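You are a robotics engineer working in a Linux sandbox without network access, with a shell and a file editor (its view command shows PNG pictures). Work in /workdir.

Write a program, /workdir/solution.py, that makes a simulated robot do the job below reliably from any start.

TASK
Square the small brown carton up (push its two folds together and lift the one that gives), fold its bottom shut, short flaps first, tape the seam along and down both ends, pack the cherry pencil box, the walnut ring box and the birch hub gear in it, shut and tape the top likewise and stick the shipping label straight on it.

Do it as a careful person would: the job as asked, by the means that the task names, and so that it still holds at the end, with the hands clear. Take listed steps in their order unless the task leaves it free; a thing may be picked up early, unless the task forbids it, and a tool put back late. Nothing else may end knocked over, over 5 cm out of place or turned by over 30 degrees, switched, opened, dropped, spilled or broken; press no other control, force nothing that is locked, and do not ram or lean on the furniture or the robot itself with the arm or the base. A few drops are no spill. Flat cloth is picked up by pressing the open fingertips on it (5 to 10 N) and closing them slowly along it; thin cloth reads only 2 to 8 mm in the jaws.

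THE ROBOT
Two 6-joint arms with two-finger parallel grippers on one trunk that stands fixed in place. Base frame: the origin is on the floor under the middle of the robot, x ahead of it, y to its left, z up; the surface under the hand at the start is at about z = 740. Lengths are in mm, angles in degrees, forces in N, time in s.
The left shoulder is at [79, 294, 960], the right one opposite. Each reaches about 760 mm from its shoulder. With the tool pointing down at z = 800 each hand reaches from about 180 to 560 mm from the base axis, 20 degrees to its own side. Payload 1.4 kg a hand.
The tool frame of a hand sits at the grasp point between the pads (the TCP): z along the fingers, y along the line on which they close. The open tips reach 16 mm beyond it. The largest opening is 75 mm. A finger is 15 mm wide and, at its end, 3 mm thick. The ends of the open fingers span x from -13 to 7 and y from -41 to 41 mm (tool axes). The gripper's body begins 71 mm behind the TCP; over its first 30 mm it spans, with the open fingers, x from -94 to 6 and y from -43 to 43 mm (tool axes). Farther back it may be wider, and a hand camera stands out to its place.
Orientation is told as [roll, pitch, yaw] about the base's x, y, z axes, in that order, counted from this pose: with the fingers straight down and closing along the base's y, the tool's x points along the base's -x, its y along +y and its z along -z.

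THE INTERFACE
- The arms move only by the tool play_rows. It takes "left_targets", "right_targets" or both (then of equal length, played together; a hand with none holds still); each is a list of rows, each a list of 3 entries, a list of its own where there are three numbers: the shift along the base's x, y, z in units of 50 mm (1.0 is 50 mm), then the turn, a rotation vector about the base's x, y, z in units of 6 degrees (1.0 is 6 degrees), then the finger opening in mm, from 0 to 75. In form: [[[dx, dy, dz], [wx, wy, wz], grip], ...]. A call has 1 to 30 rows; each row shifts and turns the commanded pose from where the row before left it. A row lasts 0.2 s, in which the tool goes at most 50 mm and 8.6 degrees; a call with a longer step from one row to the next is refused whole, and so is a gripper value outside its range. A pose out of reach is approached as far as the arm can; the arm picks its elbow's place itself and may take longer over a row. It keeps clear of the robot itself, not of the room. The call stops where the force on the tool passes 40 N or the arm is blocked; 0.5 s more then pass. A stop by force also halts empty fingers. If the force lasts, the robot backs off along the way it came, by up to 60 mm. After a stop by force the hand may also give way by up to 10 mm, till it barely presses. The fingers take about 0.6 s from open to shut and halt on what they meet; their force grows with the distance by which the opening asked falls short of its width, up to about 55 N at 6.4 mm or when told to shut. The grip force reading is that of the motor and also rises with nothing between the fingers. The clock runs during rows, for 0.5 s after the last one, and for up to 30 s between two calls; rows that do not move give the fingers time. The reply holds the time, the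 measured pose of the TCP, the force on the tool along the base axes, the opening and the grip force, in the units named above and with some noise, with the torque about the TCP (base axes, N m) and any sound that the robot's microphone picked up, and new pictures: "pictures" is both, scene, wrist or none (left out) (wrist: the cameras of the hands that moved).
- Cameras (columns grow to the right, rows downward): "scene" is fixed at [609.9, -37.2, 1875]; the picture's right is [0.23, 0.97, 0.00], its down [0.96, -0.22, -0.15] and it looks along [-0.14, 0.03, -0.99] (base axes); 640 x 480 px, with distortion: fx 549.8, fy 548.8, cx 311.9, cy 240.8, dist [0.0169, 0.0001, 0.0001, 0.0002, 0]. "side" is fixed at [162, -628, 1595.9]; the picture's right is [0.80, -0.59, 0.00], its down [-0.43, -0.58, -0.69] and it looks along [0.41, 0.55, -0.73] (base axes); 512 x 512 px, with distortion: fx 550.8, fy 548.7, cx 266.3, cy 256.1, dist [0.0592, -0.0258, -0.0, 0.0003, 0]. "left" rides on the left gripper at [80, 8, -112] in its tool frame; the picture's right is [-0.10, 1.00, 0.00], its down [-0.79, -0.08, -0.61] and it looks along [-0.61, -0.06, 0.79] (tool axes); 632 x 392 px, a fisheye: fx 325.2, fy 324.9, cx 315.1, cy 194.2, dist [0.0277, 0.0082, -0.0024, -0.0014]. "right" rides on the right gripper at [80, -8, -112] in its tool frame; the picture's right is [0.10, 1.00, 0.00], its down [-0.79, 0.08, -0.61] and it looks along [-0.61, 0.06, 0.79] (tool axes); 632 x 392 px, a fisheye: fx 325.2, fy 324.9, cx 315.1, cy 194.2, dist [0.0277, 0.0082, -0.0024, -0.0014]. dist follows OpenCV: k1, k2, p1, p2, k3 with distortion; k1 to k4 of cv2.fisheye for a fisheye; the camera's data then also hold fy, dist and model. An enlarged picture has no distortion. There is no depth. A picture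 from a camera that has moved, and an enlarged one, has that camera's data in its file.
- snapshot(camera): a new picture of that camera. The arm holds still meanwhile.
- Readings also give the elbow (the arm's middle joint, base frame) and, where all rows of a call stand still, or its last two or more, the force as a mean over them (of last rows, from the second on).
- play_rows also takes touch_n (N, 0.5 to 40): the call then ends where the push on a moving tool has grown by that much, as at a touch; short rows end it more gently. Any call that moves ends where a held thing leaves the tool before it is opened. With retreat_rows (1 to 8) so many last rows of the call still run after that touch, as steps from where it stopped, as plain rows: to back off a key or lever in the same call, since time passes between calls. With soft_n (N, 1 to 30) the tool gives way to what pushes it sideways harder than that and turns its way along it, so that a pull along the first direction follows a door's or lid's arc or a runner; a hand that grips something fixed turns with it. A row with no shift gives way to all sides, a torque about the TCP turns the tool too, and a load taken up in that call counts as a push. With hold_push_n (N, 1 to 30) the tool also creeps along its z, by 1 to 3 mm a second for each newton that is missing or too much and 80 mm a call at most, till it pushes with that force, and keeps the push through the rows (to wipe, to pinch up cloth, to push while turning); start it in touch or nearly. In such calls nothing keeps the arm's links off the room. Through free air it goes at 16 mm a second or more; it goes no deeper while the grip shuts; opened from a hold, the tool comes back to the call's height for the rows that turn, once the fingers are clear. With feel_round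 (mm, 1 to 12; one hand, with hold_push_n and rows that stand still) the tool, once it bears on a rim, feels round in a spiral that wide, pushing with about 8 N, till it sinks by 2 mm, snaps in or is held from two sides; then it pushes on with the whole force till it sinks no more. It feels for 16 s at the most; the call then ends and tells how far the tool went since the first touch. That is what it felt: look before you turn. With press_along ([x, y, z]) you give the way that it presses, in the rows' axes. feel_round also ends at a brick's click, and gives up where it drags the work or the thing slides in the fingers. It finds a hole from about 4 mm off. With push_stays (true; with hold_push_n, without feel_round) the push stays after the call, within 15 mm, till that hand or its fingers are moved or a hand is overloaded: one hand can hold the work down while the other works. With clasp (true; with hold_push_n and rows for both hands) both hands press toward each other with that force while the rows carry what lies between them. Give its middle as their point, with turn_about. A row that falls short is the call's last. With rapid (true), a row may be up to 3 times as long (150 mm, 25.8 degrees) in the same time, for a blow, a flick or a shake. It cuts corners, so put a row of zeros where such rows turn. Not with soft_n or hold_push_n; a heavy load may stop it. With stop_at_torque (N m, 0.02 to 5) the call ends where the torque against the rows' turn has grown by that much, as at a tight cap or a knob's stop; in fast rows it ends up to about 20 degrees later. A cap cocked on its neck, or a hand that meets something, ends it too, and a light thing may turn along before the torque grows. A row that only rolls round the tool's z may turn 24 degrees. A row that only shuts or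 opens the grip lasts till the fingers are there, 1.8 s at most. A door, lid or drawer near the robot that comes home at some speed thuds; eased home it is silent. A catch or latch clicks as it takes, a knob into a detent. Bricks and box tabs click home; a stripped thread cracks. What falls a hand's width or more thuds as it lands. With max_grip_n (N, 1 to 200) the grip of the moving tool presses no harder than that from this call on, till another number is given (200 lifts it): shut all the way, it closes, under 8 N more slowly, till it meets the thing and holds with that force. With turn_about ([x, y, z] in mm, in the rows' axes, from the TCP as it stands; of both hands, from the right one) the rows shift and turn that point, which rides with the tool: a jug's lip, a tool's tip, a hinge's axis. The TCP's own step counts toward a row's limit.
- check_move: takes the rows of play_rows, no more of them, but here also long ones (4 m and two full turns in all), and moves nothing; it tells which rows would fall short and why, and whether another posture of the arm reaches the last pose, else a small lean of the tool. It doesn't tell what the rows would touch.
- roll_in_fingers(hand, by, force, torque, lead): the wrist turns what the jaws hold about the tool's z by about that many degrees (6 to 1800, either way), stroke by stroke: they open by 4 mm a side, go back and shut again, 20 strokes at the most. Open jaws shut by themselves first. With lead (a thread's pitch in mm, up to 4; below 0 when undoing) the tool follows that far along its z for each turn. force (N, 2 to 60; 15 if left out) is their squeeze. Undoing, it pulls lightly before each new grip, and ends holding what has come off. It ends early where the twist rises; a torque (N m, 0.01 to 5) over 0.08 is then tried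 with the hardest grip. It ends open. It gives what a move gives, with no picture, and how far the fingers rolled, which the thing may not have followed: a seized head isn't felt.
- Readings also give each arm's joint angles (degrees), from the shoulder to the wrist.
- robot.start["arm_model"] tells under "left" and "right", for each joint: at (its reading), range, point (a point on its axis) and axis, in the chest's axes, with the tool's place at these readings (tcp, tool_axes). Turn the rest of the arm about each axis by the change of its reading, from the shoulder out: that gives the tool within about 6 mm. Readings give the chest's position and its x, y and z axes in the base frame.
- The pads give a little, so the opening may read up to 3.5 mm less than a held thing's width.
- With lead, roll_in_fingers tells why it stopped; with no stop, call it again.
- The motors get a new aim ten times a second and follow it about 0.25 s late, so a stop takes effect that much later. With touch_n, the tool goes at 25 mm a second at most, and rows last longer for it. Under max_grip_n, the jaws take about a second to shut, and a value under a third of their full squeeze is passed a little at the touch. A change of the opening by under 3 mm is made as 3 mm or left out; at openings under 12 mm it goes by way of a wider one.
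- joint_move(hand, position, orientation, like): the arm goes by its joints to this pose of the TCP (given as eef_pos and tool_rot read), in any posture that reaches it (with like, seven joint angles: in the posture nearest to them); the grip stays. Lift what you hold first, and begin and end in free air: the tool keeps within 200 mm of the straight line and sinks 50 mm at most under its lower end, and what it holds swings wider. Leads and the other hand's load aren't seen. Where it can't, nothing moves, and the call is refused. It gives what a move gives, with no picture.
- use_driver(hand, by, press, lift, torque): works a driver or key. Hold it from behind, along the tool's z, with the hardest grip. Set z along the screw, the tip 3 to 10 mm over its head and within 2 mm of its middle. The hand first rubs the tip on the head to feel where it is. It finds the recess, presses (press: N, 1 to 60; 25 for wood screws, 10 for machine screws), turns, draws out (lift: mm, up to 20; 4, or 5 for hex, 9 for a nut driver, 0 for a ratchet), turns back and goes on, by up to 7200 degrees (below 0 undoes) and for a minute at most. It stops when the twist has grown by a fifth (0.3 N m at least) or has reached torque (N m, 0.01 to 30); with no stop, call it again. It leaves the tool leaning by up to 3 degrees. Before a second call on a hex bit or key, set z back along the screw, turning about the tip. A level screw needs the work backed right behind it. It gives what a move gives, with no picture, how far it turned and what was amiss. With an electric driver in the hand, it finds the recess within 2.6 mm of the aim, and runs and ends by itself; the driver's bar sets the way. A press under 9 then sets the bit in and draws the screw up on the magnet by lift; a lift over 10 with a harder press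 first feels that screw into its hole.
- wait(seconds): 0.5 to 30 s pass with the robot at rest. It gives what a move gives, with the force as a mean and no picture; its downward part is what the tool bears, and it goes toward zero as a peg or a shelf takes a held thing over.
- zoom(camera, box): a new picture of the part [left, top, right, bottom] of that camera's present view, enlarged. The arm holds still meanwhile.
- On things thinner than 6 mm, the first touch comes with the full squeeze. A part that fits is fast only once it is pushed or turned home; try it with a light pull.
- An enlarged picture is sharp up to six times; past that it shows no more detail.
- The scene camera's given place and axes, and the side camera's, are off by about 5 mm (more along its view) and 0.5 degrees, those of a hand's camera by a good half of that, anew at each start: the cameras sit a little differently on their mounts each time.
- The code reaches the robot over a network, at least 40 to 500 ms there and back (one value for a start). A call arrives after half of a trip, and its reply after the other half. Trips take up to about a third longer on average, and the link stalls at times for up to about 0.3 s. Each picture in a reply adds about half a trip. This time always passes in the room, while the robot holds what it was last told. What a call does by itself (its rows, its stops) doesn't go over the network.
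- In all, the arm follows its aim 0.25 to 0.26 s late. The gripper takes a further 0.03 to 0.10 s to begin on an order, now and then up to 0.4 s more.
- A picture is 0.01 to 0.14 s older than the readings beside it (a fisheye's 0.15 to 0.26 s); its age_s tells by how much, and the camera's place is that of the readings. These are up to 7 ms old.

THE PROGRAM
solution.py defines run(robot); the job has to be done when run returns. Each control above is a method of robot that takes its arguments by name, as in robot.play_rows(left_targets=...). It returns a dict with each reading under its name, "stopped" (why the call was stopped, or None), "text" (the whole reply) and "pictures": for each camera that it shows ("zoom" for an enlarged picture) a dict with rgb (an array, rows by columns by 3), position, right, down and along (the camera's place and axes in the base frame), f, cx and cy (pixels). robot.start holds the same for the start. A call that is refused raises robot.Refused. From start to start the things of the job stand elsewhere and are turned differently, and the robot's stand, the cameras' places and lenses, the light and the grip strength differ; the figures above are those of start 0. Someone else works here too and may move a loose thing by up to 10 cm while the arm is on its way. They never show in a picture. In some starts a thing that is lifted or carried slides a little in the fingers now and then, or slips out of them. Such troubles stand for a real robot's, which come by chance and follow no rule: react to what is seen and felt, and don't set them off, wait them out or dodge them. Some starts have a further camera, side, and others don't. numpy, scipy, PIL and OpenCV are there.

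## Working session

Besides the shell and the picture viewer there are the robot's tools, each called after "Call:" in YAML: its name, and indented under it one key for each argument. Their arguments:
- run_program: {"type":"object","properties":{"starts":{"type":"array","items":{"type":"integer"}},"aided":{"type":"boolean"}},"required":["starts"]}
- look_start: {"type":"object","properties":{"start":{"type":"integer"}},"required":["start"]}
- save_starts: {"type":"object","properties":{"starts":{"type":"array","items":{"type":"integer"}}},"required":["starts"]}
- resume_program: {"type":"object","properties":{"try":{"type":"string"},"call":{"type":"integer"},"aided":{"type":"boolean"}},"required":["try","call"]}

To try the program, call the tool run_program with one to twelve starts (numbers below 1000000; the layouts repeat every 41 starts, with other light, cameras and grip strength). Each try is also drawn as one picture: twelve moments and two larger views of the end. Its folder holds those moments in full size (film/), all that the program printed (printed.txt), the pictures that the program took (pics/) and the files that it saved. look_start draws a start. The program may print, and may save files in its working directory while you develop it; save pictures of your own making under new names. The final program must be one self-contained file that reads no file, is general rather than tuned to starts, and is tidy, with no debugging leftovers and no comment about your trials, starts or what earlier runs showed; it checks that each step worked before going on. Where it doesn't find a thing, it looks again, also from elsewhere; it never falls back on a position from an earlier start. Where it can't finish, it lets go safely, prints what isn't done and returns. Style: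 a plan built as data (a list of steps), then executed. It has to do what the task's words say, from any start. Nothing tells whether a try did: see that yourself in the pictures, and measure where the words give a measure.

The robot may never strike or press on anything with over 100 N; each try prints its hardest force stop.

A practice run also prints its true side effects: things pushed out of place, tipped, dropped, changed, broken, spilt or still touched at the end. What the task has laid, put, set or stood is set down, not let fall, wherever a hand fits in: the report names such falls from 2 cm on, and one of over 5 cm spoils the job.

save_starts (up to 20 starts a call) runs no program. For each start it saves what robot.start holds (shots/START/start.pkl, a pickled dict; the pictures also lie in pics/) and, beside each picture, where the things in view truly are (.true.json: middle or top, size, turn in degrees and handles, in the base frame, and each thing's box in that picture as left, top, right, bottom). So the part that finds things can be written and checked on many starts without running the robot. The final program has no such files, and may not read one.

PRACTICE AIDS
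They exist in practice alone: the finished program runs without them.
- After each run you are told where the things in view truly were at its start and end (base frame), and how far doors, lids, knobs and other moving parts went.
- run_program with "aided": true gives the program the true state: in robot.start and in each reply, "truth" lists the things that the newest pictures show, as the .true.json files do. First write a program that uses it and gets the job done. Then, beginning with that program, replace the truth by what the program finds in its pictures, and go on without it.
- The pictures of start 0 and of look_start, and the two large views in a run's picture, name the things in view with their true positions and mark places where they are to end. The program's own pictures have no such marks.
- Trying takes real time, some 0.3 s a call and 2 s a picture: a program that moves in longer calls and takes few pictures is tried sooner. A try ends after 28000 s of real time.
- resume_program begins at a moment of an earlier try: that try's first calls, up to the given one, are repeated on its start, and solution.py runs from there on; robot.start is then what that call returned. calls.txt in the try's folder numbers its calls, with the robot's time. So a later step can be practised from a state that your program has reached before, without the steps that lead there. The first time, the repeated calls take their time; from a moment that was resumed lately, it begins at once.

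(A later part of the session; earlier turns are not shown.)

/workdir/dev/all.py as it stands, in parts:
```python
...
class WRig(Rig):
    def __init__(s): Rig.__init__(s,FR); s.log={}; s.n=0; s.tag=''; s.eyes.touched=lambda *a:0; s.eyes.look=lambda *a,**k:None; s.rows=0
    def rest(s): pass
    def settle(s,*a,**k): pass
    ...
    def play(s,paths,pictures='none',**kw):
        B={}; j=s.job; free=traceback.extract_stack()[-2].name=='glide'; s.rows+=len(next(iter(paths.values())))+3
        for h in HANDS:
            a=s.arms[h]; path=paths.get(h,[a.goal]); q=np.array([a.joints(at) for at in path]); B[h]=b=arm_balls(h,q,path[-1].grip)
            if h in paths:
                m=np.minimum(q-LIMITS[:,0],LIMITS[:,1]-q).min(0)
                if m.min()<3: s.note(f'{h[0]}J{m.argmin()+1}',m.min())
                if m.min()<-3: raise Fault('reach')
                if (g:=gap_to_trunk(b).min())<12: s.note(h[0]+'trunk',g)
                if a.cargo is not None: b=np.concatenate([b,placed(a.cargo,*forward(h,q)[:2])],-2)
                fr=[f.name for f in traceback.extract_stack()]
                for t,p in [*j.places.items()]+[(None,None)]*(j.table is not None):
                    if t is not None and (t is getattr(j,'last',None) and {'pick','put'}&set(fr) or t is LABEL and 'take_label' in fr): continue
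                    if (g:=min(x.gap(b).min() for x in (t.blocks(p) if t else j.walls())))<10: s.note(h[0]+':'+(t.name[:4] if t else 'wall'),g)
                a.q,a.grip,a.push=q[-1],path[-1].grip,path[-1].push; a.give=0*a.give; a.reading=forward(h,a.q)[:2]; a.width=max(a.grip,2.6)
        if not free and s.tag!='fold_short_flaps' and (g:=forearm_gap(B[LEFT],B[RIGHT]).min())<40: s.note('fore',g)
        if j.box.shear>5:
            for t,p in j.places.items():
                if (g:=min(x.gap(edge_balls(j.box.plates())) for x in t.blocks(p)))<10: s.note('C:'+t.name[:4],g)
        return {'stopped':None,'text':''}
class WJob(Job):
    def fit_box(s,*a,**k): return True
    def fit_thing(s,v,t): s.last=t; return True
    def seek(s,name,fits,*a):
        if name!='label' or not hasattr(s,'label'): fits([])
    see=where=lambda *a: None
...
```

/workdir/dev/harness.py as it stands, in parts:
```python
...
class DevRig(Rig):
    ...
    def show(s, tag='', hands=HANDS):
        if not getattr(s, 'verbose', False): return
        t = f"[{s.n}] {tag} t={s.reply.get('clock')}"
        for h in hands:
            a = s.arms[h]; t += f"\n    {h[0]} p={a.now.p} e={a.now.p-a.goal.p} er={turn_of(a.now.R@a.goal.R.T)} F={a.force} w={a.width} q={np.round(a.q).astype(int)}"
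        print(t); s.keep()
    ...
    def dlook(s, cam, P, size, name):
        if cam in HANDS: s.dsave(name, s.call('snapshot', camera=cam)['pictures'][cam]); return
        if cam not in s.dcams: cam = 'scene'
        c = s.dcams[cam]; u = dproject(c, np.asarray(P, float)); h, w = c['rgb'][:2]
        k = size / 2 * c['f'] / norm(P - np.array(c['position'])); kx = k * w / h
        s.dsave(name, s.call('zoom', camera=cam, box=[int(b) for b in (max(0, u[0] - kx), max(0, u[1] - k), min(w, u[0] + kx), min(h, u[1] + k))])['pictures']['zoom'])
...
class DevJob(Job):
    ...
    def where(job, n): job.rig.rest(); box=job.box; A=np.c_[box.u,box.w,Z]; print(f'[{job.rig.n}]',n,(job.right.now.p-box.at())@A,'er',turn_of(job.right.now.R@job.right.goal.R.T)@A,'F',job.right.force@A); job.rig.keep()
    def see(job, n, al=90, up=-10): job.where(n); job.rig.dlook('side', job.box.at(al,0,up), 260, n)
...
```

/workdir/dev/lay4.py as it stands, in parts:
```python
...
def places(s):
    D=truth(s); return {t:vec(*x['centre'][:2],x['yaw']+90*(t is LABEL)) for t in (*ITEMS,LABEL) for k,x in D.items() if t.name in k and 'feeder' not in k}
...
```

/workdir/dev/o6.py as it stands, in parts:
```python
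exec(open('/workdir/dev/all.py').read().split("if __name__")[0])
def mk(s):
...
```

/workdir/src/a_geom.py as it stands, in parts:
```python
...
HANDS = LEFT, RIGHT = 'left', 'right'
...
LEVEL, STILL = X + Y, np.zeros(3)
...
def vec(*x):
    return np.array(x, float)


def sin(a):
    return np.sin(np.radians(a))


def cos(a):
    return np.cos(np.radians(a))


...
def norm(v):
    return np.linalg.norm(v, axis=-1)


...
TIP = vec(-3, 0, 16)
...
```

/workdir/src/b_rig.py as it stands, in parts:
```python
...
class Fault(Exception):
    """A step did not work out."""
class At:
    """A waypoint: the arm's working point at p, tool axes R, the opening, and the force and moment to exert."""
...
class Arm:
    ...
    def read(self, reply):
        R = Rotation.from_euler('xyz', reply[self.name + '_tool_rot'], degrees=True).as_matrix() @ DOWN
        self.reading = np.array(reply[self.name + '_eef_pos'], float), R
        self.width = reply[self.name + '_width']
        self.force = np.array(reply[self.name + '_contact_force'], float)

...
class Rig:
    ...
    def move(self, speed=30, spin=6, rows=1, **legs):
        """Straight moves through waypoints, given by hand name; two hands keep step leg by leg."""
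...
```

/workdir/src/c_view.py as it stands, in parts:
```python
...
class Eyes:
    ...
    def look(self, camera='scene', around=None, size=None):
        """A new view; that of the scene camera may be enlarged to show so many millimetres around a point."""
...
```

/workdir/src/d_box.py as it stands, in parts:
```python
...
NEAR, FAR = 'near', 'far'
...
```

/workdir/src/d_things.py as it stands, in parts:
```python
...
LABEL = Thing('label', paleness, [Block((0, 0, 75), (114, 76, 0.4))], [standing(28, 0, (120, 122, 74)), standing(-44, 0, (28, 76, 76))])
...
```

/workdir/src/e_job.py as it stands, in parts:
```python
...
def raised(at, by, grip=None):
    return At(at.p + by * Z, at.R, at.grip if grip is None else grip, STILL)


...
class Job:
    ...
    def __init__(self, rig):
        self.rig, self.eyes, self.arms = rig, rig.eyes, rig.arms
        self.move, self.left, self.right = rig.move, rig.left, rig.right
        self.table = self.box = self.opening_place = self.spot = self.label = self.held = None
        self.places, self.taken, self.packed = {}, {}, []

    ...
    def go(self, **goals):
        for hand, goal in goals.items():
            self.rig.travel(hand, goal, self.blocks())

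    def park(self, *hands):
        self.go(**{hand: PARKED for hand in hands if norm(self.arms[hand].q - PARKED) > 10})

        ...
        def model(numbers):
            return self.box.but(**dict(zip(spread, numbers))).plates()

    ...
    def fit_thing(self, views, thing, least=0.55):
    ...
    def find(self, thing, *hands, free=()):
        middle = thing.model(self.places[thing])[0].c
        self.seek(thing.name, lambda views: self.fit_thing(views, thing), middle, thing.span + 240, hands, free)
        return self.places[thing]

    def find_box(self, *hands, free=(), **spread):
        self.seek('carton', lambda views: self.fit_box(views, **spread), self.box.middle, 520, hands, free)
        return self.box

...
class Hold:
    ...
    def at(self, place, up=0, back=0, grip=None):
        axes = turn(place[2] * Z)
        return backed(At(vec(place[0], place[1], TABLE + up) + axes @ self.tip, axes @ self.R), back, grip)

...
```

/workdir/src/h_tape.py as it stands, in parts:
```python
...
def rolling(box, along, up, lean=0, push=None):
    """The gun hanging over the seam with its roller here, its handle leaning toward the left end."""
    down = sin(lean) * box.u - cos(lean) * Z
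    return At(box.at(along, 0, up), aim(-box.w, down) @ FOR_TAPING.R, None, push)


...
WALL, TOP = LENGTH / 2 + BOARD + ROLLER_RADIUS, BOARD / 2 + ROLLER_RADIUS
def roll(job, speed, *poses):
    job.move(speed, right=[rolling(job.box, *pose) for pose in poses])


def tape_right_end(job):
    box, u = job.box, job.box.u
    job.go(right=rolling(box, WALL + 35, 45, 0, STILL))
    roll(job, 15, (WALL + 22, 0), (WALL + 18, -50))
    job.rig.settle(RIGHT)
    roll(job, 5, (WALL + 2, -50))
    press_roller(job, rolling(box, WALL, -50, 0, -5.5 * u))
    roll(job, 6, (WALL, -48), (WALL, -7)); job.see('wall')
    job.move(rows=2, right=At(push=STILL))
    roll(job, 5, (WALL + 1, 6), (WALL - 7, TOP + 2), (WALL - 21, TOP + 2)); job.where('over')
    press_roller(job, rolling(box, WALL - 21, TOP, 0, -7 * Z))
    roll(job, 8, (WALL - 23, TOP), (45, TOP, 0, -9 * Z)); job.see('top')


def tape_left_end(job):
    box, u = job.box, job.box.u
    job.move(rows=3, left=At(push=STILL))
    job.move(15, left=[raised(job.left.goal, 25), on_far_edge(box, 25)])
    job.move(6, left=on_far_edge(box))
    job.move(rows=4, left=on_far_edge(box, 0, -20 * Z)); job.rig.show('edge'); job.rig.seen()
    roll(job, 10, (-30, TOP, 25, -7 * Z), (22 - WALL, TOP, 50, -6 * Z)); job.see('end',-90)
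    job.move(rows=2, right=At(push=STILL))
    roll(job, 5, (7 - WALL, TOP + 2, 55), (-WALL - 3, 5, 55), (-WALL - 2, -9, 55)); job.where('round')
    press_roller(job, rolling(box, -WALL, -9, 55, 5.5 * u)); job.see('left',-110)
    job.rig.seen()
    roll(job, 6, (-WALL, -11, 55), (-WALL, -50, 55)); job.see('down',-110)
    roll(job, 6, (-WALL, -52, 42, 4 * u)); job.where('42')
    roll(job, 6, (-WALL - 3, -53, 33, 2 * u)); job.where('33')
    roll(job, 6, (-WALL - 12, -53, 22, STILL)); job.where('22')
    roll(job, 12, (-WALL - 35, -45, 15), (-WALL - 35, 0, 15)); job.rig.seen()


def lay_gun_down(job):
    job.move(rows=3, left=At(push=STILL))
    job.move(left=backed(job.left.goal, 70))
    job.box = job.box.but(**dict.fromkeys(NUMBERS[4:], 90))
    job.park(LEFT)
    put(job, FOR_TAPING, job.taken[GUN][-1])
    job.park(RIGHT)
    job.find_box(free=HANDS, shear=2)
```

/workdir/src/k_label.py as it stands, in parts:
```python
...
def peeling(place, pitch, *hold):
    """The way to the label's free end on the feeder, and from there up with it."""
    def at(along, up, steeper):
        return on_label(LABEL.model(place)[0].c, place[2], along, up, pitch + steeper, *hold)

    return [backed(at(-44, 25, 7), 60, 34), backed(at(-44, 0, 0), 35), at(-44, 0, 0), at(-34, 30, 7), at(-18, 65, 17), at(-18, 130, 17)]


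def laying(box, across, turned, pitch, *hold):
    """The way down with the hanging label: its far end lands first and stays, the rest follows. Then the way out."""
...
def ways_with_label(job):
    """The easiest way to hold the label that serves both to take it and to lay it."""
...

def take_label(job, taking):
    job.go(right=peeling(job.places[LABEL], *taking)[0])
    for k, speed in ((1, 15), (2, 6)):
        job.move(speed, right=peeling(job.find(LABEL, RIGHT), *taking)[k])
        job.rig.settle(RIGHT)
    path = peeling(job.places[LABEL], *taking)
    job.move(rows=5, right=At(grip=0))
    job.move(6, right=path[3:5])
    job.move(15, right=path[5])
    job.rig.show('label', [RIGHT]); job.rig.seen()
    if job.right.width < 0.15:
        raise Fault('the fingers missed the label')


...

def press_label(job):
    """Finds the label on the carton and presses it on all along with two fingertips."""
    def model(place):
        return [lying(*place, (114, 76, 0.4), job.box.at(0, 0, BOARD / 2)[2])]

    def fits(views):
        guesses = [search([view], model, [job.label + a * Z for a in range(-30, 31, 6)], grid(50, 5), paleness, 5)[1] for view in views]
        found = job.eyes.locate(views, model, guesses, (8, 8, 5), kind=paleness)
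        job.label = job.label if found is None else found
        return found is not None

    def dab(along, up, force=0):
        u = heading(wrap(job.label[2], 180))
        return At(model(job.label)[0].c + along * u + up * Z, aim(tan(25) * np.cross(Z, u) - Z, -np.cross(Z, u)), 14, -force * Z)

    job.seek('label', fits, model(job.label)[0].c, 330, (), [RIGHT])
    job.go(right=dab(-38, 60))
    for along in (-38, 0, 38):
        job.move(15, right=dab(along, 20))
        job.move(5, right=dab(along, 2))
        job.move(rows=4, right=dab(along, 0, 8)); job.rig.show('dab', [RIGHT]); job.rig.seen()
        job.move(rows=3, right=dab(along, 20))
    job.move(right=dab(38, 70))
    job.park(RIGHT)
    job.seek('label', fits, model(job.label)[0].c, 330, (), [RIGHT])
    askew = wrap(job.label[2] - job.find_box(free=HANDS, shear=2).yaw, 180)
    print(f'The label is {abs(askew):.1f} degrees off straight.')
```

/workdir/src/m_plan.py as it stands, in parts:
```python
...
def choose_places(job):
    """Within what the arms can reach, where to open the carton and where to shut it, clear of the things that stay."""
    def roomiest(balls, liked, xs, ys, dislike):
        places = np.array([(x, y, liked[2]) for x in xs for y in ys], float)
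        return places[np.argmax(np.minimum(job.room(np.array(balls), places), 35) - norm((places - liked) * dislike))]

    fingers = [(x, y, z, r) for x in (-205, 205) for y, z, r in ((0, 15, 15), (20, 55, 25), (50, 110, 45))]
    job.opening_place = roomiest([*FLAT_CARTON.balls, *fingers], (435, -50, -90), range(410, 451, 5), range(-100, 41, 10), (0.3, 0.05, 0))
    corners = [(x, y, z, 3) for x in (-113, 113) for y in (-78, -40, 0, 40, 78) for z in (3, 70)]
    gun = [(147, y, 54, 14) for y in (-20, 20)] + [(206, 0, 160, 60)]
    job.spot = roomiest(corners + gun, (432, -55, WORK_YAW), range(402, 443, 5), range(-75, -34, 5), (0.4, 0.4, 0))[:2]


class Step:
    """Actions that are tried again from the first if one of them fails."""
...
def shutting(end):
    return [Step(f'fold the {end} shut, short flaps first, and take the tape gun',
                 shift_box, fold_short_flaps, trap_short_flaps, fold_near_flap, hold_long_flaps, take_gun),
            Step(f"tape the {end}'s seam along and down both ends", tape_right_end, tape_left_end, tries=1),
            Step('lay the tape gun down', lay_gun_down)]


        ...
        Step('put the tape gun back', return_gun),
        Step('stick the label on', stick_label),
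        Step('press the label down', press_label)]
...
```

```bash
cd /workdir; cat src/c_view.py src/e_survey.py
```

```text
# ----------------------------------------------------------------------------- pictures

class View:
    """A picture and its camera."""

    def __init__(self, picture):
        self.rgb = np.asarray(picture['rgb'], np.float32)
        self.eye = np.array(picture['position'], float)
        self.axes = np.c_[picture['right'], picture['down'], picture['along']]
        self.f, self.centre = vec(picture['f'], picture.get('fy', picture['f'])), vec(picture['cx'], picture['cy'])
        self.fisheye = picture.get('model') == 'fisheye'
        self.dist = np.array(picture.get('dist', np.zeros(5)), float)
        self.size = vec(*self.rgb.shape[1::-1])
        self.hidden = np.zeros(self.rgb.shape[:2], np.uint8)
        self.images = {}

    def image(self, kind):
        if kind not in self.images:
            self.images[kind] = kind(self.rgb)
        return self.images[kind]

    def moved(self, shift, spin):
        view = copy.copy(self)
        view.eye, view.axes = self.eye + shift, turn(spin) @ self.axes
        return view

    def bend(self, r):
        k = self.dist
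        if self.fisheye:
            r = np.arctan(r)
            return r * (1 + r ** 2 * (k[0] + r ** 2 * (k[1] + r ** 2 * (k[2] + r ** 2 * k[3]))))
        return r * (1 + r ** 2 * k[0] + np.minimum(r, 1) ** 4 * k[1])

    def project(self, points):
        p = (points - self.eye) @ self.axes
        flat = p[..., :2] / np.maximum(p[..., 2:], 1e-3)
        r = norm(flat)[..., None] + 1e-9
        return self.centre + self.f * flat * self.bend(r) / r

    def rays(self, pixels):
        bent = (pixels - self.centre) / self.f
        table = tan(np.linspace(0, 80, 400))
        r = norm(bent)[..., None] + 1e-9
        flat = bent * np.interp(r, self.bend(table), table) / r
        return unit(np.concatenate([flat, np.ones_like(r)], -1)) @ self.axes.T

    def on_level(self, pixels, z):
        rays = self.rays(pixels)
        return self.eye + rays * (z - self.eye[2]) / rays[..., 2:]

    def hide(self, points):
        """Marks the part of the picture that these points span as hidden."""
        if ((points - self.eye) @ self.axes[:, 2] > 5).all():
            hull = cv2.convexHull(np.clip(self.project(points), -5000, 5000).astype(np.int32))
            cv2.fillConvexPoly(self.hidden, hull, 1)
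            cv2.polylines(self.hidden, [hull], True, 1, 7)

    def hide_balls(self, balls):
        ring = np.array([heading(a) for a in range(0, 360, 30)]) @ self.axes.T
        for ball in balls:
            self.hide(ball[:3] + ball[3] * ring)

    def without(self, blocks):
        view = copy.copy(self)
        view.hidden = self.hidden.copy()
        for block in blocks:
            view.hide(block.corners())
        return view

    def shows(self, pixels, border=4):
        inside = ((pixels > border) & (pixels < self.size - border)).all(-1)
        return inside & (sample(self.hidden, pixels) == 0)


def gripper_hulls(opening):
    """Corner points of both fingers and of the gripper's body, in tool axes."""
    finger = np.array([(x, y + opening / 2, z) for z, xs, ys in ((16, (-10, 4), (0, 3)), (-15, (-22, 5), (0, 13)),
                                                                 (-55, (-60, 7), (0, 28)), (-71, (-60, 7), (0, 28)))
                       for x in xs for y in ys])
    body = np.array([(x, y, z) for x in (-60, 8) for y in (-46, -15, 15, 46) for z in (-66, -110)], float)
    return finger, finger * (1, -1, 1), body


def sample(image, pixels):
    flat = pixels.reshape(-1, 2)
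    values = ndimage.map_coordinates(image, flat.T[::-1], order=1, mode='nearest')
    return values.reshape(pixels.shape[:-1])


def warmth(rgb):
    """How brown each pixel is: about 0 for the grey table and the robot, 1 for card and wood."""
    rgb = cv2.GaussianBlur(rgb, (0, 0), 0.7)
    tint = (rgb[..., 0] - rgb[..., 2]) / (rgb.sum(-1) + 25)
    grey = np.percentile(tint[rgb.sum(-1) > 120], 15)
    return np.clip((tint - grey - 0.03) / 0.16, 0, 1)


def faint_warmth(rgb):
    return np.minimum(2.2 * warmth(rgb), 1)


def redness(rgb):
    rgb = cv2.GaussianBlur(rgb, (0, 0), 0.7)
    return np.clip((rgb @ vec(1, -2, 1) / (rgb.sum(-1) + 25) - 0.06) / 0.22, 0, 1)


def lightness(rgb):
    """Paper against darker things, with the print taken out."""
    return np.log(cv2.morphologyEx(cv2.GaussianBlur(rgb.mean(-1), (0, 0), 0.7), cv2.MORPH_CLOSE, np.ones((5, 5))) + 5) / 0.3


def coolness(rgb):
    """The grey table against the walls, the floor and the next table."""
    rgb = cv2.GaussianBlur(rgb, (0, 0), 1)
    return (rgb[..., 2] - rgb[..., 1]) / (rgb.sum(-1) + 25) / 0.04


def paleness(rgb):
    """Paper against the table and darker things, with the print taken out."""
    light = cv2.morphologyEx(cv2.GaussianBlur(rgb.min(-1), (0, 0), 0.7), cv2.MORPH_CLOSE, np.ones((5, 5)))
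    return np.clip(light / np.percentile(light, 99.7) * 2.2 - 1.1, 0, 1)


def outline(view, blocks, step=7, whole=False):
    """Points on the blocks' outline, whole or as far as it shows: block, local place, pixel, outward direction."""
    which, local, pixels, outward = [], [], [], []
    for i, block in enumerate(blocks):
        eye = (view.eye - block.c) @ block.axes / block.half
        for k, a, b in itertools.product(range(3), (-1, 1), (-1, 1)):
            if (a * eye[k - 1] > 1) == (b * eye[k - 2] > 1):
                continue
            n = int(min(2 * block.half[k] * view.f[0] / norm(view.eye - block.c) / step, 30))
            if n == 0:
                continue
            edge = np.roll(np.c_[np.linspace(-1, 1, n + 2)[1:-1], np.full(n, b), np.full(n, a)], k, 1)
            px = view.project(block.points(edge))
            across = unit(view.project(block.points(edge) + block.axes[:, k]) - px + 1e-12) @ [[0, 1], [-1, 0]]
            inner = view.project(block.points(edge * np.roll([1, 0.99, 0.99], k)))
            across *= np.sign(((px - inner) * across).sum(-1, keepdims=True))
            which, local, pixels, outward = which + [i] * n, local + [edge], pixels + [px], outward + [across]
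    if not which:
        return np.zeros(0, int), np.zeros((0, 3)), np.zeros((0, 2)), np.zeros((0, 2))
    which, local, pixels, outward = np.array(which), np.vstack(local), np.vstack(pixels), np.vstack(outward)
    free = view.shows(pixels) | whole
    for reach in (1.5, 4):
        rays = view.rays(pixels + reach * outward)
        for block in blocks:
            free &= np.isinf(block.depth(view.eye, rays))
    return which[free], local[free], pixels[free], outward[free]


def located(blocks, which, local):
    c, half, axes = (np.array([getattr(b, name) for b in blocks])[which] for name in ('c', 'half', 'axes'))
    return c + (axes @ (local * half)[..., None])[..., 0]


def edges_near(image, pixels, outward, reach):
    """For each point, how far outward the image steps down most within its reach, and by how much."""
    steps = np.arange(-1, 1.001, 0.5 / (reach.max(initial=0) + 4)) * (reach.max(initial=0) + 4)
    profile = sample(image, pixels[:, None] + steps[:, None] * outward[:, None])
    drop = ndimage.correlate1d(profile, np.r_[1, 2, 3, 3, 3, 2, 0, -2, -3, -3, -3, -2, -1] / 14, mode='nearest')
    far = np.abs(steps) / (reach[:, None] + 3)
    best = np.clip(np.where(far < 1, drop * (1 - 0.4 * far ** 2), -1).argmax(1), 1, len(steps) - 2)
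    before, peak, after = (drop[np.arange(len(best)), best + k] for k in (-1, 0, 1))
    return steps[best] + 0.5 * np.clip((after - before) / (4 * peak - 2 * before - 2 * after + 1e-6), -1, 1), peak


def search(views, model, guesses, shifts, kind=warmth, step=8):
    """How well the best of the guesses does, each shifted over the table (its first two numbers), and that one."""
    best = -1, guesses[0]
    for guess in guesses:
        blocks, total, count = model(guess), np.zeros(len(shifts)), 5
        for view in views:
            which, local, _, outward = outline(view, blocks, np.interp(step, (5, 8), (4.5, 12)), whole=True)
            points, across = located(blocks, which, local) + shifts[:, None], 0.8 * step * outward @ view.axes[:, :2].T
            inner, outer = view.project(points - across), view.project(points + across)
            drop = np.clip(sample(view.image(kind), inner) - sample(view.image(kind), outer), -1, 1)
            total, count = total + np.where(view.shows(inner) & view.shows(outer), drop, 0.3).sum(1), count + len(which)
        if total.max() / count > best[0]:
            best = total.max() / count, np.r_[guess[:2] + shifts[total.argmax(), :2], guess[2:]]
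    return best


def fit(views, model, guess, spread, sway, kind=warmth):
    """Moves a model's outline onto the edges in the views, whose cameras may move as sway allows.

    The unknowns are counted in standard deviations. Returns them, their covariance, and for each view
    how many points of the outline it shows and how many of those lie on an edge."""
    n = len(guess)

    def scene(s):
        moves = (sway @ s[n:]).reshape(-1, 6)
        return model(guess + spread * s[:n]), [view.moved(move[:3], move[3:]) for view, move in zip(views, moves)]

    def shifts(s):
        blocks, moved = scene(s)
        return np.concatenate([((view.project(located(blocks, *m[:2])) - m[2]) * m[3]).sum(-1)
                               for view, m in zip(moved, marks)])

    s = np.zeros(n + sway.shape[1])
    for wide in (1.5, 1, 0.5, 0.25, 0.1, 0):
        blocks, moved = scene(s)
        marks = [outline(view, blocks) for view in moved]
        cuts = np.cumsum([len(m[0]) for m in marks])[:-1]
        J = np.stack([shifts(s + d) / 0.01 for d in 0.01 * np.eye(len(s))], -1)
        blur = np.hypot(0.7, 0.7 * np.concatenate([view.f[0] / norm(located(blocks, *m[:2]) - view.eye)
                                                   for view, m in zip(moved, marks)]))
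        reach = np.clip(wide * norm(J), 2 * blur, 40)
        found = [edges_near(view.image(kind), m[2], m[3], r) for view, m, r in zip(views, marks, np.split(reach, cuts))]
        offset, strength = (np.concatenate(f) for f in zip(*found))
        step = np.zeros(len(s))
        for scale in np.geomspace(reach, np.maximum(1.5 * blur, reach / 4), 6):
            weight = np.clip(2.5 * strength - 0.4, 0, 1) / (1 + ((J @ step - offset) / scale) ** 2) ** 2 / (5 * blur ** 2)
            H = J.T @ (weight[:, None] * J) + np.eye(len(s))
            step = np.linalg.solve(H, J.T @ (weight * offset) - s)
        s = s + step
    on_edge = np.split((strength > 0.25) & (np.abs(J @ step - offset) < 2.2 * blur), cuts)
    return s, np.linalg.inv(H), np.array([(len(e), e.sum()) for e in on_edge])


class Eyes:
    """Takes pictures, finds things in them, and learns on the way how the cameras and the arms are off."""

    PART = {'scene': slice(0, 6), LEFT: slice(6, 27), RIGHT: slice(27, 48)}

    def __init__(self, rig):
        self.rig, self.scene_error = rig, np.zeros(6)
        self.doubt = linalg.block_diag(np.diag(vec(4, 4, 7, 0.4, 0.4, 0.4) ** 2), rig.left.doubt(), rig.right.doubt())
        self.scene = View(rig.robot.start['pictures']['scene'])

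    @property
    def error(self):
        return np.r_[self.scene_error, self.rig.left.error, self.rig.right.error]

    def forget(self, hand):
        """The passing joint offsets do not outlast a long move."""
        passing = self.PART[hand].start + np.arange(6, 12)
        self.doubt[passing], self.doubt[:, passing] = 0, 0
        self.doubt[passing, passing] = Arm.DOUBT[6:12] ** 2
        self.rig.arms[hand].believe(self.rig.arms[hand].error * (np.arange(21) // 6 != 1))

    def look(self, camera='scene', around=None, size=None):
        """A new view; that of the scene camera may be enlarged to show so many millimetres around a point."""
        self.rig.rest()
        if around is None:
            view = View(self.rig.call('snapshot', camera=camera)['pictures'][camera])
        else:
            whole = self.scene
            half = min(size / 2 * whole.f[0] / norm(around - whole.eye), whole.size[1] / 2) * whole.size / whole.size[1]
            middle = np.clip(whole.project(around), half, whole.size - half)
            box = [int(v) for v in (*(middle - half), *(middle + half))]
            view = View(self.rig.call('zoom', camera=camera, box=box)['pictures']['zoom'])

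        def placement(error):
            if camera == 'scene':
                return view.eye + error[:3], turn(error[3:6]) @ view.axes
            arm, error = self.rig.arms[camera], error[self.PART[camera]]
            (tcp, R), (read_tcp, read_R) = arm.pose(error=error), arm.reading
            return tcp + R @ read_R.T @ (view.eye - read_tcp), R @ turn(error[18:]) @ read_R.T @ view.axes

        eye, axes = placement(self.error)
        nudged = [placement(self.error + d) for d in 0.01 * np.eye(48)]
        view.response = np.array([np.r_[e - eye, turn_of(a @ axes.T)] for e, a in nudged]).T / 0.01
        view.eye, view.axes, view.error = eye, axes, self.error
        for hand, arm in self.rig.arms.items():
            tcp, R = arm.pose()
            if hand == camera:
                for hull in gripper_hulls(arm.width):
                    view.hide(tcp + hull @ R.T)
            else:
                view.hide_balls(arm_balls(hand, arm.angles(), arm.width) + (0, 0, 0, 4))
            if arm.cargo is not None:
                view.hide_balls(placed(arm.cargo, tcp, R))
        return view.without([PLATFORM, HEAD])

    def updated(self, view):
        move = view.response @ (self.error - view.error)
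        return view.moved(move[:3], move[3:])

    def locate(self, views, model, guesses, spread, least=0.55, **options):
        """The model's numbers that fit the views best, or None where they do not show it."""
        spread, n = np.array(spread, float), len(spread)
        root = np.linalg.cholesky(self.doubt + 1e-9 * np.eye(48))
        U, S, Vt = np.linalg.svd(np.vstack([view.response for view in views]) @ root, full_matrices=False)
        views = [self.updated(view) for view in views]
        fits = [(guess, *fit(views, model, guess, spread, U * S, **options)) for guess in np.array(guesses, float)]
        guess, s, covariance, counts = max(fits, key=lambda f: f[3].sum(0) @ (-0.5, 1) - f[1] @ f[1] / 2)
        shown, on_edge = counts.T
        self.last = s, covariance, counts
        if on_edge.sum() < max(12, least * shown.sum()):
            return None
        if (on_edge >= (least - 0.1) * shown - 5).all() and norm(s[n:]) < 3 + len(s[n:]) ** 0.5:
            basis = root @ Vt.T
            self.learn(basis @ s[n:], basis @ (np.eye(len(S)) - covariance[n:, n:]) @ basis.T)
        return guess + spread * s[:n]

    def learn(self, change, gain):
        error = self.error + change
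        self.scene_error, self.doubt = error[:6], self.doubt - gain
        for hand, arm in self.rig.arms.items():
            arm.believe(error[self.PART[hand]])

    def touched(self, hand, level, point=TIP, doubt=1.2):
        """Learns from a touch that this point of the tool is at this height."""
        def height(error):
            tcp, R = self.rig.arms[hand].pose(error=error[self.PART[hand]])
            return (tcp + R @ point)[2]

        self.rig.rest()
        miss = level - height(self.error)
        slope = np.array([height(self.error + d) - height(self.error) for d in 0.01 * np.eye(48)]) / 0.01
        along, variance = self.doubt @ slope, slope @ self.doubt @ slope + doubt ** 2
        if abs(miss) < 4 * variance ** 0.5 + 3:
            self.learn(along * miss / variance, np.outer(along, along) / variance)
        return miss

    def vantage(self, hand, target, blocks, sights=(), distance=(290, 430), height=(35, 85)):
        """Joint angles near the present ones from which the hand's camera sees the target from a new side."""
        random, n = np.random.default_rng(len(sights)), 6000
        rise = random.uniform(*height, (n, 1))
        sight = cos(rise) * heading(random.uniform(-180, 180, n)) - sin(rise) * Z
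        R = aim(sight, random.normal(size=(n, 3))) @ turn(24 * Y)
        q = inverse(hand, target - random.uniform(*distance, (n, 1)) * sight - R @ vec(80, 8 * SIDE[hand], -112), R)
        cost = np.abs((q - self.rig.arms[hand].q) * RATES).max(1) + np.where(leeway(q) < 8, np.inf, 0)
        for other in sights:
            cost += 4 * np.maximum(35 - np.degrees(np.arccos(np.clip(sight @ other, -1, 1))), 0)
        best = np.argsort(cost)[:min(300, np.isfinite(cost).sum())]
        free = best[self.rig.gap(hand, q[best], 75, blocks) > 40]
        if not len(free):
            raise Fault(f'the {hand} hand finds no place to look from')
        return q[free[0]], sight[free[0]]

# ----------------------------------------------------------------------------- the survey

LOOKOUTS = {LEFT: ((-120, 380), (60, 230)), RIGHT: ((-120, -430), (60, -230))}      # places on the table, in its axes


def find_table(job):
    """Finds the placard, and from there the table, whose back and left edges are walls."""
    def fitted(thing, views, guesses, reach):
        found = [search(some, thing.model, guesses, grid(reach, 13), thing.kind, 13)[1] for some in (views, views[:1], views[1:3])]
        return job.eyes.locate(views, thing.model, found, (20, 20, 4), 0.45, kind=thing.kind)

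    views = []
    for swing in (0, -25, 12):
        job.go(**dict.fromkeys(HANDS, PARKED - swing * np.eye(6)[0]))
        views = [job.eyes.look(camera) for camera in ('scene', *HANDS)] + views
        placard = fitted(PLACARD, views, [vec(700, -100, a) for a in range(-48, 49, 6)], 420)
        if placard is not None:
            job.places[PLACARD] = placard
            guesses = [placard - 220 * heading(placard[2]) + a * Z for a in range(-16, 17, 2)]
            job.table = fitted(TABLE_TOP, [view.without(job.things()) for view in views], guesses, 200)
            if job.table is not None:
                return
    raise Fault('the table is not to be seen')


def scan(job, view, thing, yaws):
    """The places on the table where a view may show a thing, each with how well it does."""
    step, view = np.clip(thing.span / 25, 5, 10), job.eyes.updated(view).without(job.loose())
    spots = grid(900, step) + job.table * LEVEL + TABLE * Z
    pixels = view.project(spots + thing.shape[0].c[2] * Z)
    near = ndimage.maximum_filter(np.where(view.hidden, 0, view.image(thing.kind)), 15)
    spots = spots[view.shows(pixels) & (job.margin(spots) > 0) & (sample(near, pixels) > 0.4)]
    tiles = [spots[(spots // 200 == tile).all(1)] for tile in np.unique(spots // 200, axis=0)]
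    return [search([view], thing.rough, [vec(*tile.mean(0)[:2], a) for a in yaws], tile - tile.mean(0), thing.kind, step) for tile in tiles]


def look_round(job, sights):
    views = [job.eyes.look()]
    for hand, spots in LOOKOUTS.items():
        for x, y in spots:
            target = set_down([standing(x, y, STILL)], *job.table)[0].c
            views.append(job.look_from_elsewhere(hand, target, sights.setdefault((x, y), []), distance=(400, 560), height=(45, 85)))
        job.park(hand)
    return views


def discover(job, thing, views, sights):
    """Searches the whole table for a thing, and has a closer look at the likeliest places."""
    yaws = job.table[2] + (np.arange(-54, 55, 6) if thing.period == 360 else np.arange(0, thing.period, 6))
    for looked in range(3):
        found = sorted(((*f, view) for view in views for f in scan(job, view, thing, yaws)), key=lambda f: -f[0])
        for score, job.places[thing], view in [f for f in found if f[0] > 0.45 - 0.06 * looked][:3]:
            if job.fit_thing([view, job.eyes.look(around=thing.model(job.places[thing])[0].c, size=thing.span + 240)], thing, 0.66 - 0.06 * looked):
                return
            del job.places[thing]
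        views[:] = views[-5:] + look_round(job, sights)
    raise Fault(f'the {thing.name} is not to be seen')


def survey(job):
    """Finds everything; what is found is left out of the search for the rest."""
    sights = {}
    views = look_round(job, sights)
    for thing in (FLAT_CARTON, GUN, LABEL, *ITEMS):
        discover(job, thing, views, sights)
    x, y, yaw = job.places.pop(FLAT_CARTON)
    job.box = max((flat_box(x, y, wrap(yaw + a)) for a in (0, 180)), key=lambda box: slots_shown(job, box, views))


def slots_shown(job, box, views):
    """How dark the flat carton is where the slots between its upper flaps should be."""
    points = np.array([[box.at(-35 + off, 3, up) for up in (*range(15, 70, 6), *range(-170, -110, 6))] for off in range(-15, 16)])
    darkness = []
    for view in map(job.eyes.updated, views):
        pixels = view.project(points)
        whole = view.shows(pixels).all(0)
        if whole.sum() > 6:
            profile = sample(view.rgb.sum(-1), pixels[:, whole]).mean(1)
            darkness.append(1 - profile.min() / np.median(profile))
    return np.mean(darkness or [0])
```

```bash
cd /workdir; python3 - <<'E'
def sub(f,a,b,n=1):
    s=open(f).read(); assert a in s,(f,a); open(f,'w').write(s.replace(a,b,n))
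f='src/m_plan.py'
sub(f,"(435, -50, -90)","(435, -50, -87)")
sub(f,"""        Step('stick the label on', stick_label),""","""        Step('take the label off the feeder', take_label),
        Step('lay the label on the carton', lay_label),""")
f='src/h_tape.py'
sub(f,"""    job.go(right=rolling(box, WALL + 35, 45, 0, STILL))
""","""    job.go(right=rolling(box, WALL + 35, 45, 0, STILL))
    job.rig.heard.clear()
""")
sub(f,"""    roll(job, 6, (WALL, -48), (WALL, -7)); job.see('wall')
""","""    roll(job, 6, (WALL, -48), (WALL, -7)); job.see('wall')
    if 'rip' not in job.rig.heard:
        raise Fault('the tape does not take')
""")
sub(f,"5.5 * u)); job.see('left',-110)","5 * u)); job.see('left',-110)")
sub(f,"""    roll(job, 6, (-WALL, -52, 42, 4 * u)); job.where('42')
    roll(job, 6, (-WALL - 3, -53, 33, 2 * u)); job.where('33')
    roll(job, 6, (-WALL - 12, -53, 22, STILL)); job.where('22')
    roll(job, 12, (-WALL - 35, -45, 15), (-WALL - 35, 0, 15)); job.rig.seen()
""","""

def cut_tape(job):
    \"\"\"Tips the gun until its blade bites.\"\"\"
    u = job.box.u
    job.rig.heard.clear()
    for lean in (22, 12, 4):
        roll(job, 6, (-WALL, -52, lean + 20, 2.5 * u), (-WALL - 3, -53, lean + 11, u), (-WALL - 12, -53, lean, STILL)); job.where('22')
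        roll(job, 12, (-WALL - 35, -45, lean - 7))
        if 'snap' in job.rig.heard:
            roll(job, 12, (-WALL - 35, 0, 15)); job.rig.seen()
            return
    raise Fault('the tape is not cut')
""")
sub(f,"""    job.find_box(free=HANDS, shear=2)""","""

def check_shut(job):
    box = job.find_box(free=HANDS, states=({}, {NEAR: 48, FAR: 48}, {NEAR: 48}, {FAR: 48}), shear=2, near=4, far=4)
    if min(box[NEAR], box[FAR]) < 70:
        raise Fault('the flaps have sprung open')""")
f='src/m_plan.py'
sub(f,"tape_right_end, tape_left_end, tries=1),\n            Step('lay the tape gun down', lay_gun_down)]","tape_right_end, tape_left_end, cut_tape, tries=1),\n            Step('lay the tape gun down', lay_gun_down),\n            Step(f'see that the {end} stays shut', check_shut)]")
f='src/k_label.py'
s=open(f).read()
a=s.index('def take_label'); b=s.index('def press_label')
s=s[:a]+'''def take_label(job):
    """Pinches the label's free end and peels it off; it is too thin to feel, so the feeder must be seen empty."""
    job.find_box(free=HANDS, shear=2)
    taking, job.setting = ways_with_label(job)
    job.go(right=peeling(job.places[LABEL], *taking)[0])
    for k, speed in ((1, 15), (2, 6)):
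        job.move(speed, right=peeling(job.find(LABEL, RIGHT), *taking)[k])
        job.rig.settle(RIGHT)
    feeder = job.places[LABEL]
    path = peeling(feeder, *taking)
    job.move(rows=5, right=At(grip=0))
    job.move(6, right=path[3:5])
    job.move(15, right=path[5])
    job.rig.show('label', [RIGHT]); job.rig.seen(); job.rig.dlook(RIGHT, 0, 0, 'label')
    pitch, swing, side = taking
    job.right.cargo = np.array([(*(TIP + out * vec(-side * sin(swing), 0, cos(swing))), 42) for out in (25, 65)])
    job.go(right=laying(job.box, *job.setting)[0])
    seen = job.fit_thing([job.eyes.look(around=LABEL.model(feeder)[0].c, size=350)], LABEL, 0.7)
    found, job.places[LABEL] = job.places[LABEL], feeder
    if seen and norm(found - feeder) < 20:
        raise Fault('the fingers missed the label')


def lay_label(job):
    job.go(right=laying(job.box, *job.setting)[0])
    path = laying(job.find_box(RIGHT, shear=2), *job.setting)
    job.move(10, right=path[1])
    job.rig.settle(RIGHT)
    job.move(5, right=path[2:6])
    job.right.cargo = None
    job.move(rows=4, right=raised(path[5], 3, 10))
    job.move(5, right=path[6])
    job.move(10, right=path[7])
    job.park(RIGHT)
    job.label = vec(*job.box.at(0, job.setting[0])[:2], job.box.yaw)


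'''+s[b:]
open(f,'w').write(s)
sub('src/e_job.py',"self.spot = self.label = self.held = None","self.spot = self.setting = self.label = self.held = None")
sub('dev/all.py',"t is LABEL and 'take_label' in fr","t is LABEL and 'take_label' in fr and not free")
sub('dev/all.py',"def fit_thing(s,v,t): s.last=t; return True","def fit_thing(s,v,t,least=0): s.last=t; return not least")
sub('dev/all.py',"s.eyes.look=lambda *a,**k:None; s.rows=0","s.eyes.look=lambda *a,**k:None; s.rows=0; s.heard=type('H',(set,),dict(clear=lambda s:0))({'rip','snap'})")
sub('dev/all.py',"if name!='label' or not hasattr(s,'label'): fits([])","if name!='label' or s.label is None: fits([])")
E
time python3 dev/all.py | cut -c1-330
```

```text
 0 [435, -50][432, -55] ringL[480,240,0] tapeR[404,-488,30] |  
 1 [410, -40][402, -60] hubL[420,320,0] tapeR[340,-459,26] |  
 2 [415, 40][437, -35] hubL[520,280,0] tapeR[462,-453,40] | open_flat r:labe=-4 | stand_on_flaps C:hub =7 
 3 [435, -20][432, -55] pencL[420,320,0] ringL[420,420,0] hubL[520,420,0] tapeR[370,-521,22] |  
 4 [435, -50][432, -55] pencL[420,320,0] ringL[560,380,0] hubL[420,420,0] tapeR[438,-564,26] | make_room l:wall=6 
 5 [435, -30][432, -55] pencL[420,320,0] hubL[540,400,0] ringL[280,380,0] tapeR[418,-562,30] | make_room l:wall=8 | pack l:wall=8 
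 6 [435, -50][432, -55] hubL[420,340,0] pencL[460,440,0] tapeR[512,-533,38] | make_room l:wall=5 | pack l:wall=7 
 7 [435, 40][432, -55] pencL[360,340,-30] hubL[500,340,0] tapeR[399,-502,28] | open_flat l:penc=7 
 8 [435, -50][432, -55] ringL[420,320,0] tapeR[481,-420,44] |  
 9 [435, -50][432, -55] ringL[460,300,0] hubL[480,400,0] tapeR[335,-524,16] |  
10 [435, -50][432, -55] tapeR[531,-517,36] |  
11 [435, -50][432, -55] ringL[420,320,0] pencL[320,320,-90] tapeR[424,-565,26] |  
12 [425, -70][422, -55] hubL[440,320,0] ringL[420,420,0] tapeR[359,-464,52] | turn_gun r:labe=-9 | return_gun r:labe=-9 | take_label r:tape=-3 
13 [435, -40][432, -55]  | make_room lJ4=-23 FAULT make_room: reach
14 [435, -50][432, -55] pencL[420,320,0] hubL[560,320,30] tapeR[426,-591,22] | stand_on_flaps C:ring=5 
15 [435, 30][432, -55] ringL[500,360,0] tapeR[485,-485,38] | turn_gun r:labe=-13 | return_gun r:labe=-13 
16 [435, -50][432, -55] ringL[440,320,0] hubL[440,420,0] tapeR[357,-563,17] | turn_gun r:labe=1 | return_gun r:labe=1 
17 [435, -50][432, -55] pencL[420,320,0] hubL[420,420,0] ringL[520,420,0] tapeR[418,-577,22] |  
18 [435, 40][432, -55] tapeR[488,-428,41] | turn_gun r:labe=5 | return_gun r:labe=5 
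19 [435, -50][432, -55] ringL[460,400,0] tapeR[342,-527,18] |  
20 [435, -40][432, -55] hubL[460,420,0] tapeR[339,-503,22] | make_room l:penc=8 
21 [435, -50][432, -55] pencL[420,320,0] ringL[420,420,0] hubL[520,420,0] tapeR[417,-465,34] | return_gun rtrunk=10 
22 [435, -30][432, -55] ringL[400,280,0] tapeR[435,-466,32] |  
23 [410, 10][402, -60] ringL[460,300,0] hubL[520,400,0] tapeR[429,-462,32] |  
24 [435, -30][432, -55] pencL[400,340,60] hubL[320,380,-30] tapeR[387,-447,32] | pack l:penc=8 
25 [410, -20][402, -55] hubL[360,360,0] tapeR[329,-342,42] | stand_on_flaps C:plac=9 | return_gun rtrunk=-47 
26 [435, 20][432, -55] hubL[340,280,0] ringL[460,440,0] tapeR[491,-528,36] |  
27 [435, -50][432, -55] ringL[420,400,0] hubL[520,380,0] tapeR[505,-559,32] | make_room l:ring=7 l:penc=8 
28 [430, -10][422, -55] pencL[420,320,0] ringL[280,260,0] hubL[560,320,0] tapeR[342,-545,14] |  
29 [430, 40][417, -35] ringL[420,340,0] pencL[520,340,-90] tapeR[392,-477,28] | open_flat r:labe=8 
30 [435, -50][432, -55] hubL[480,380,0] ringL[520,280,0] tapeR[541,-531,36] |  
31 [435, 20][432, -55] hubL[420,320,0] tapeR[384,-466,30] |  
32 [435, -50][432, -55] hubL[420,300,0] tapeR[399,-474,32] |  
33 [410, 30][402, -55] ringR[240,220,0] ringL[420,320,0] pencL[420,420,0] tapeR[307,-523,10] | make_room l:wall=7 | turn_gun r:labe=-11 | pack l:wall=7 | return_gun r:labe=-11 | take_label r:tape=8 
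34 [435, 0][432, -55] hubL[380,300,0] tapeR[382,-419,34] | return_gun rtrunk=9 
35 [435, -50][432, -55] pencL[380,320,-60] hubR[460,200,30] hubL[500,240,0] tapeR[545,-561,34] |  
36 [435, -50][432, -55] pencL[420,340,-30] ringL[480,420,0] tapeR[492,-568,28] |  
37 [435, -50][432, -55] tapeR[507,-541,32] |  
38 [435, -50][432, -55] pencL[420,320,0] ringL[280,260,0] hubL[500,220,0] tapeR[454,-628,20] |  
39 [435, -50][432, -55] pencL[420,320,0] ringL[420,420,0] hubL[520,420,0] tapeR[517,-599,28] |  
real	2m13.025s
user	4m18.977s
sys	0m1.056s
```

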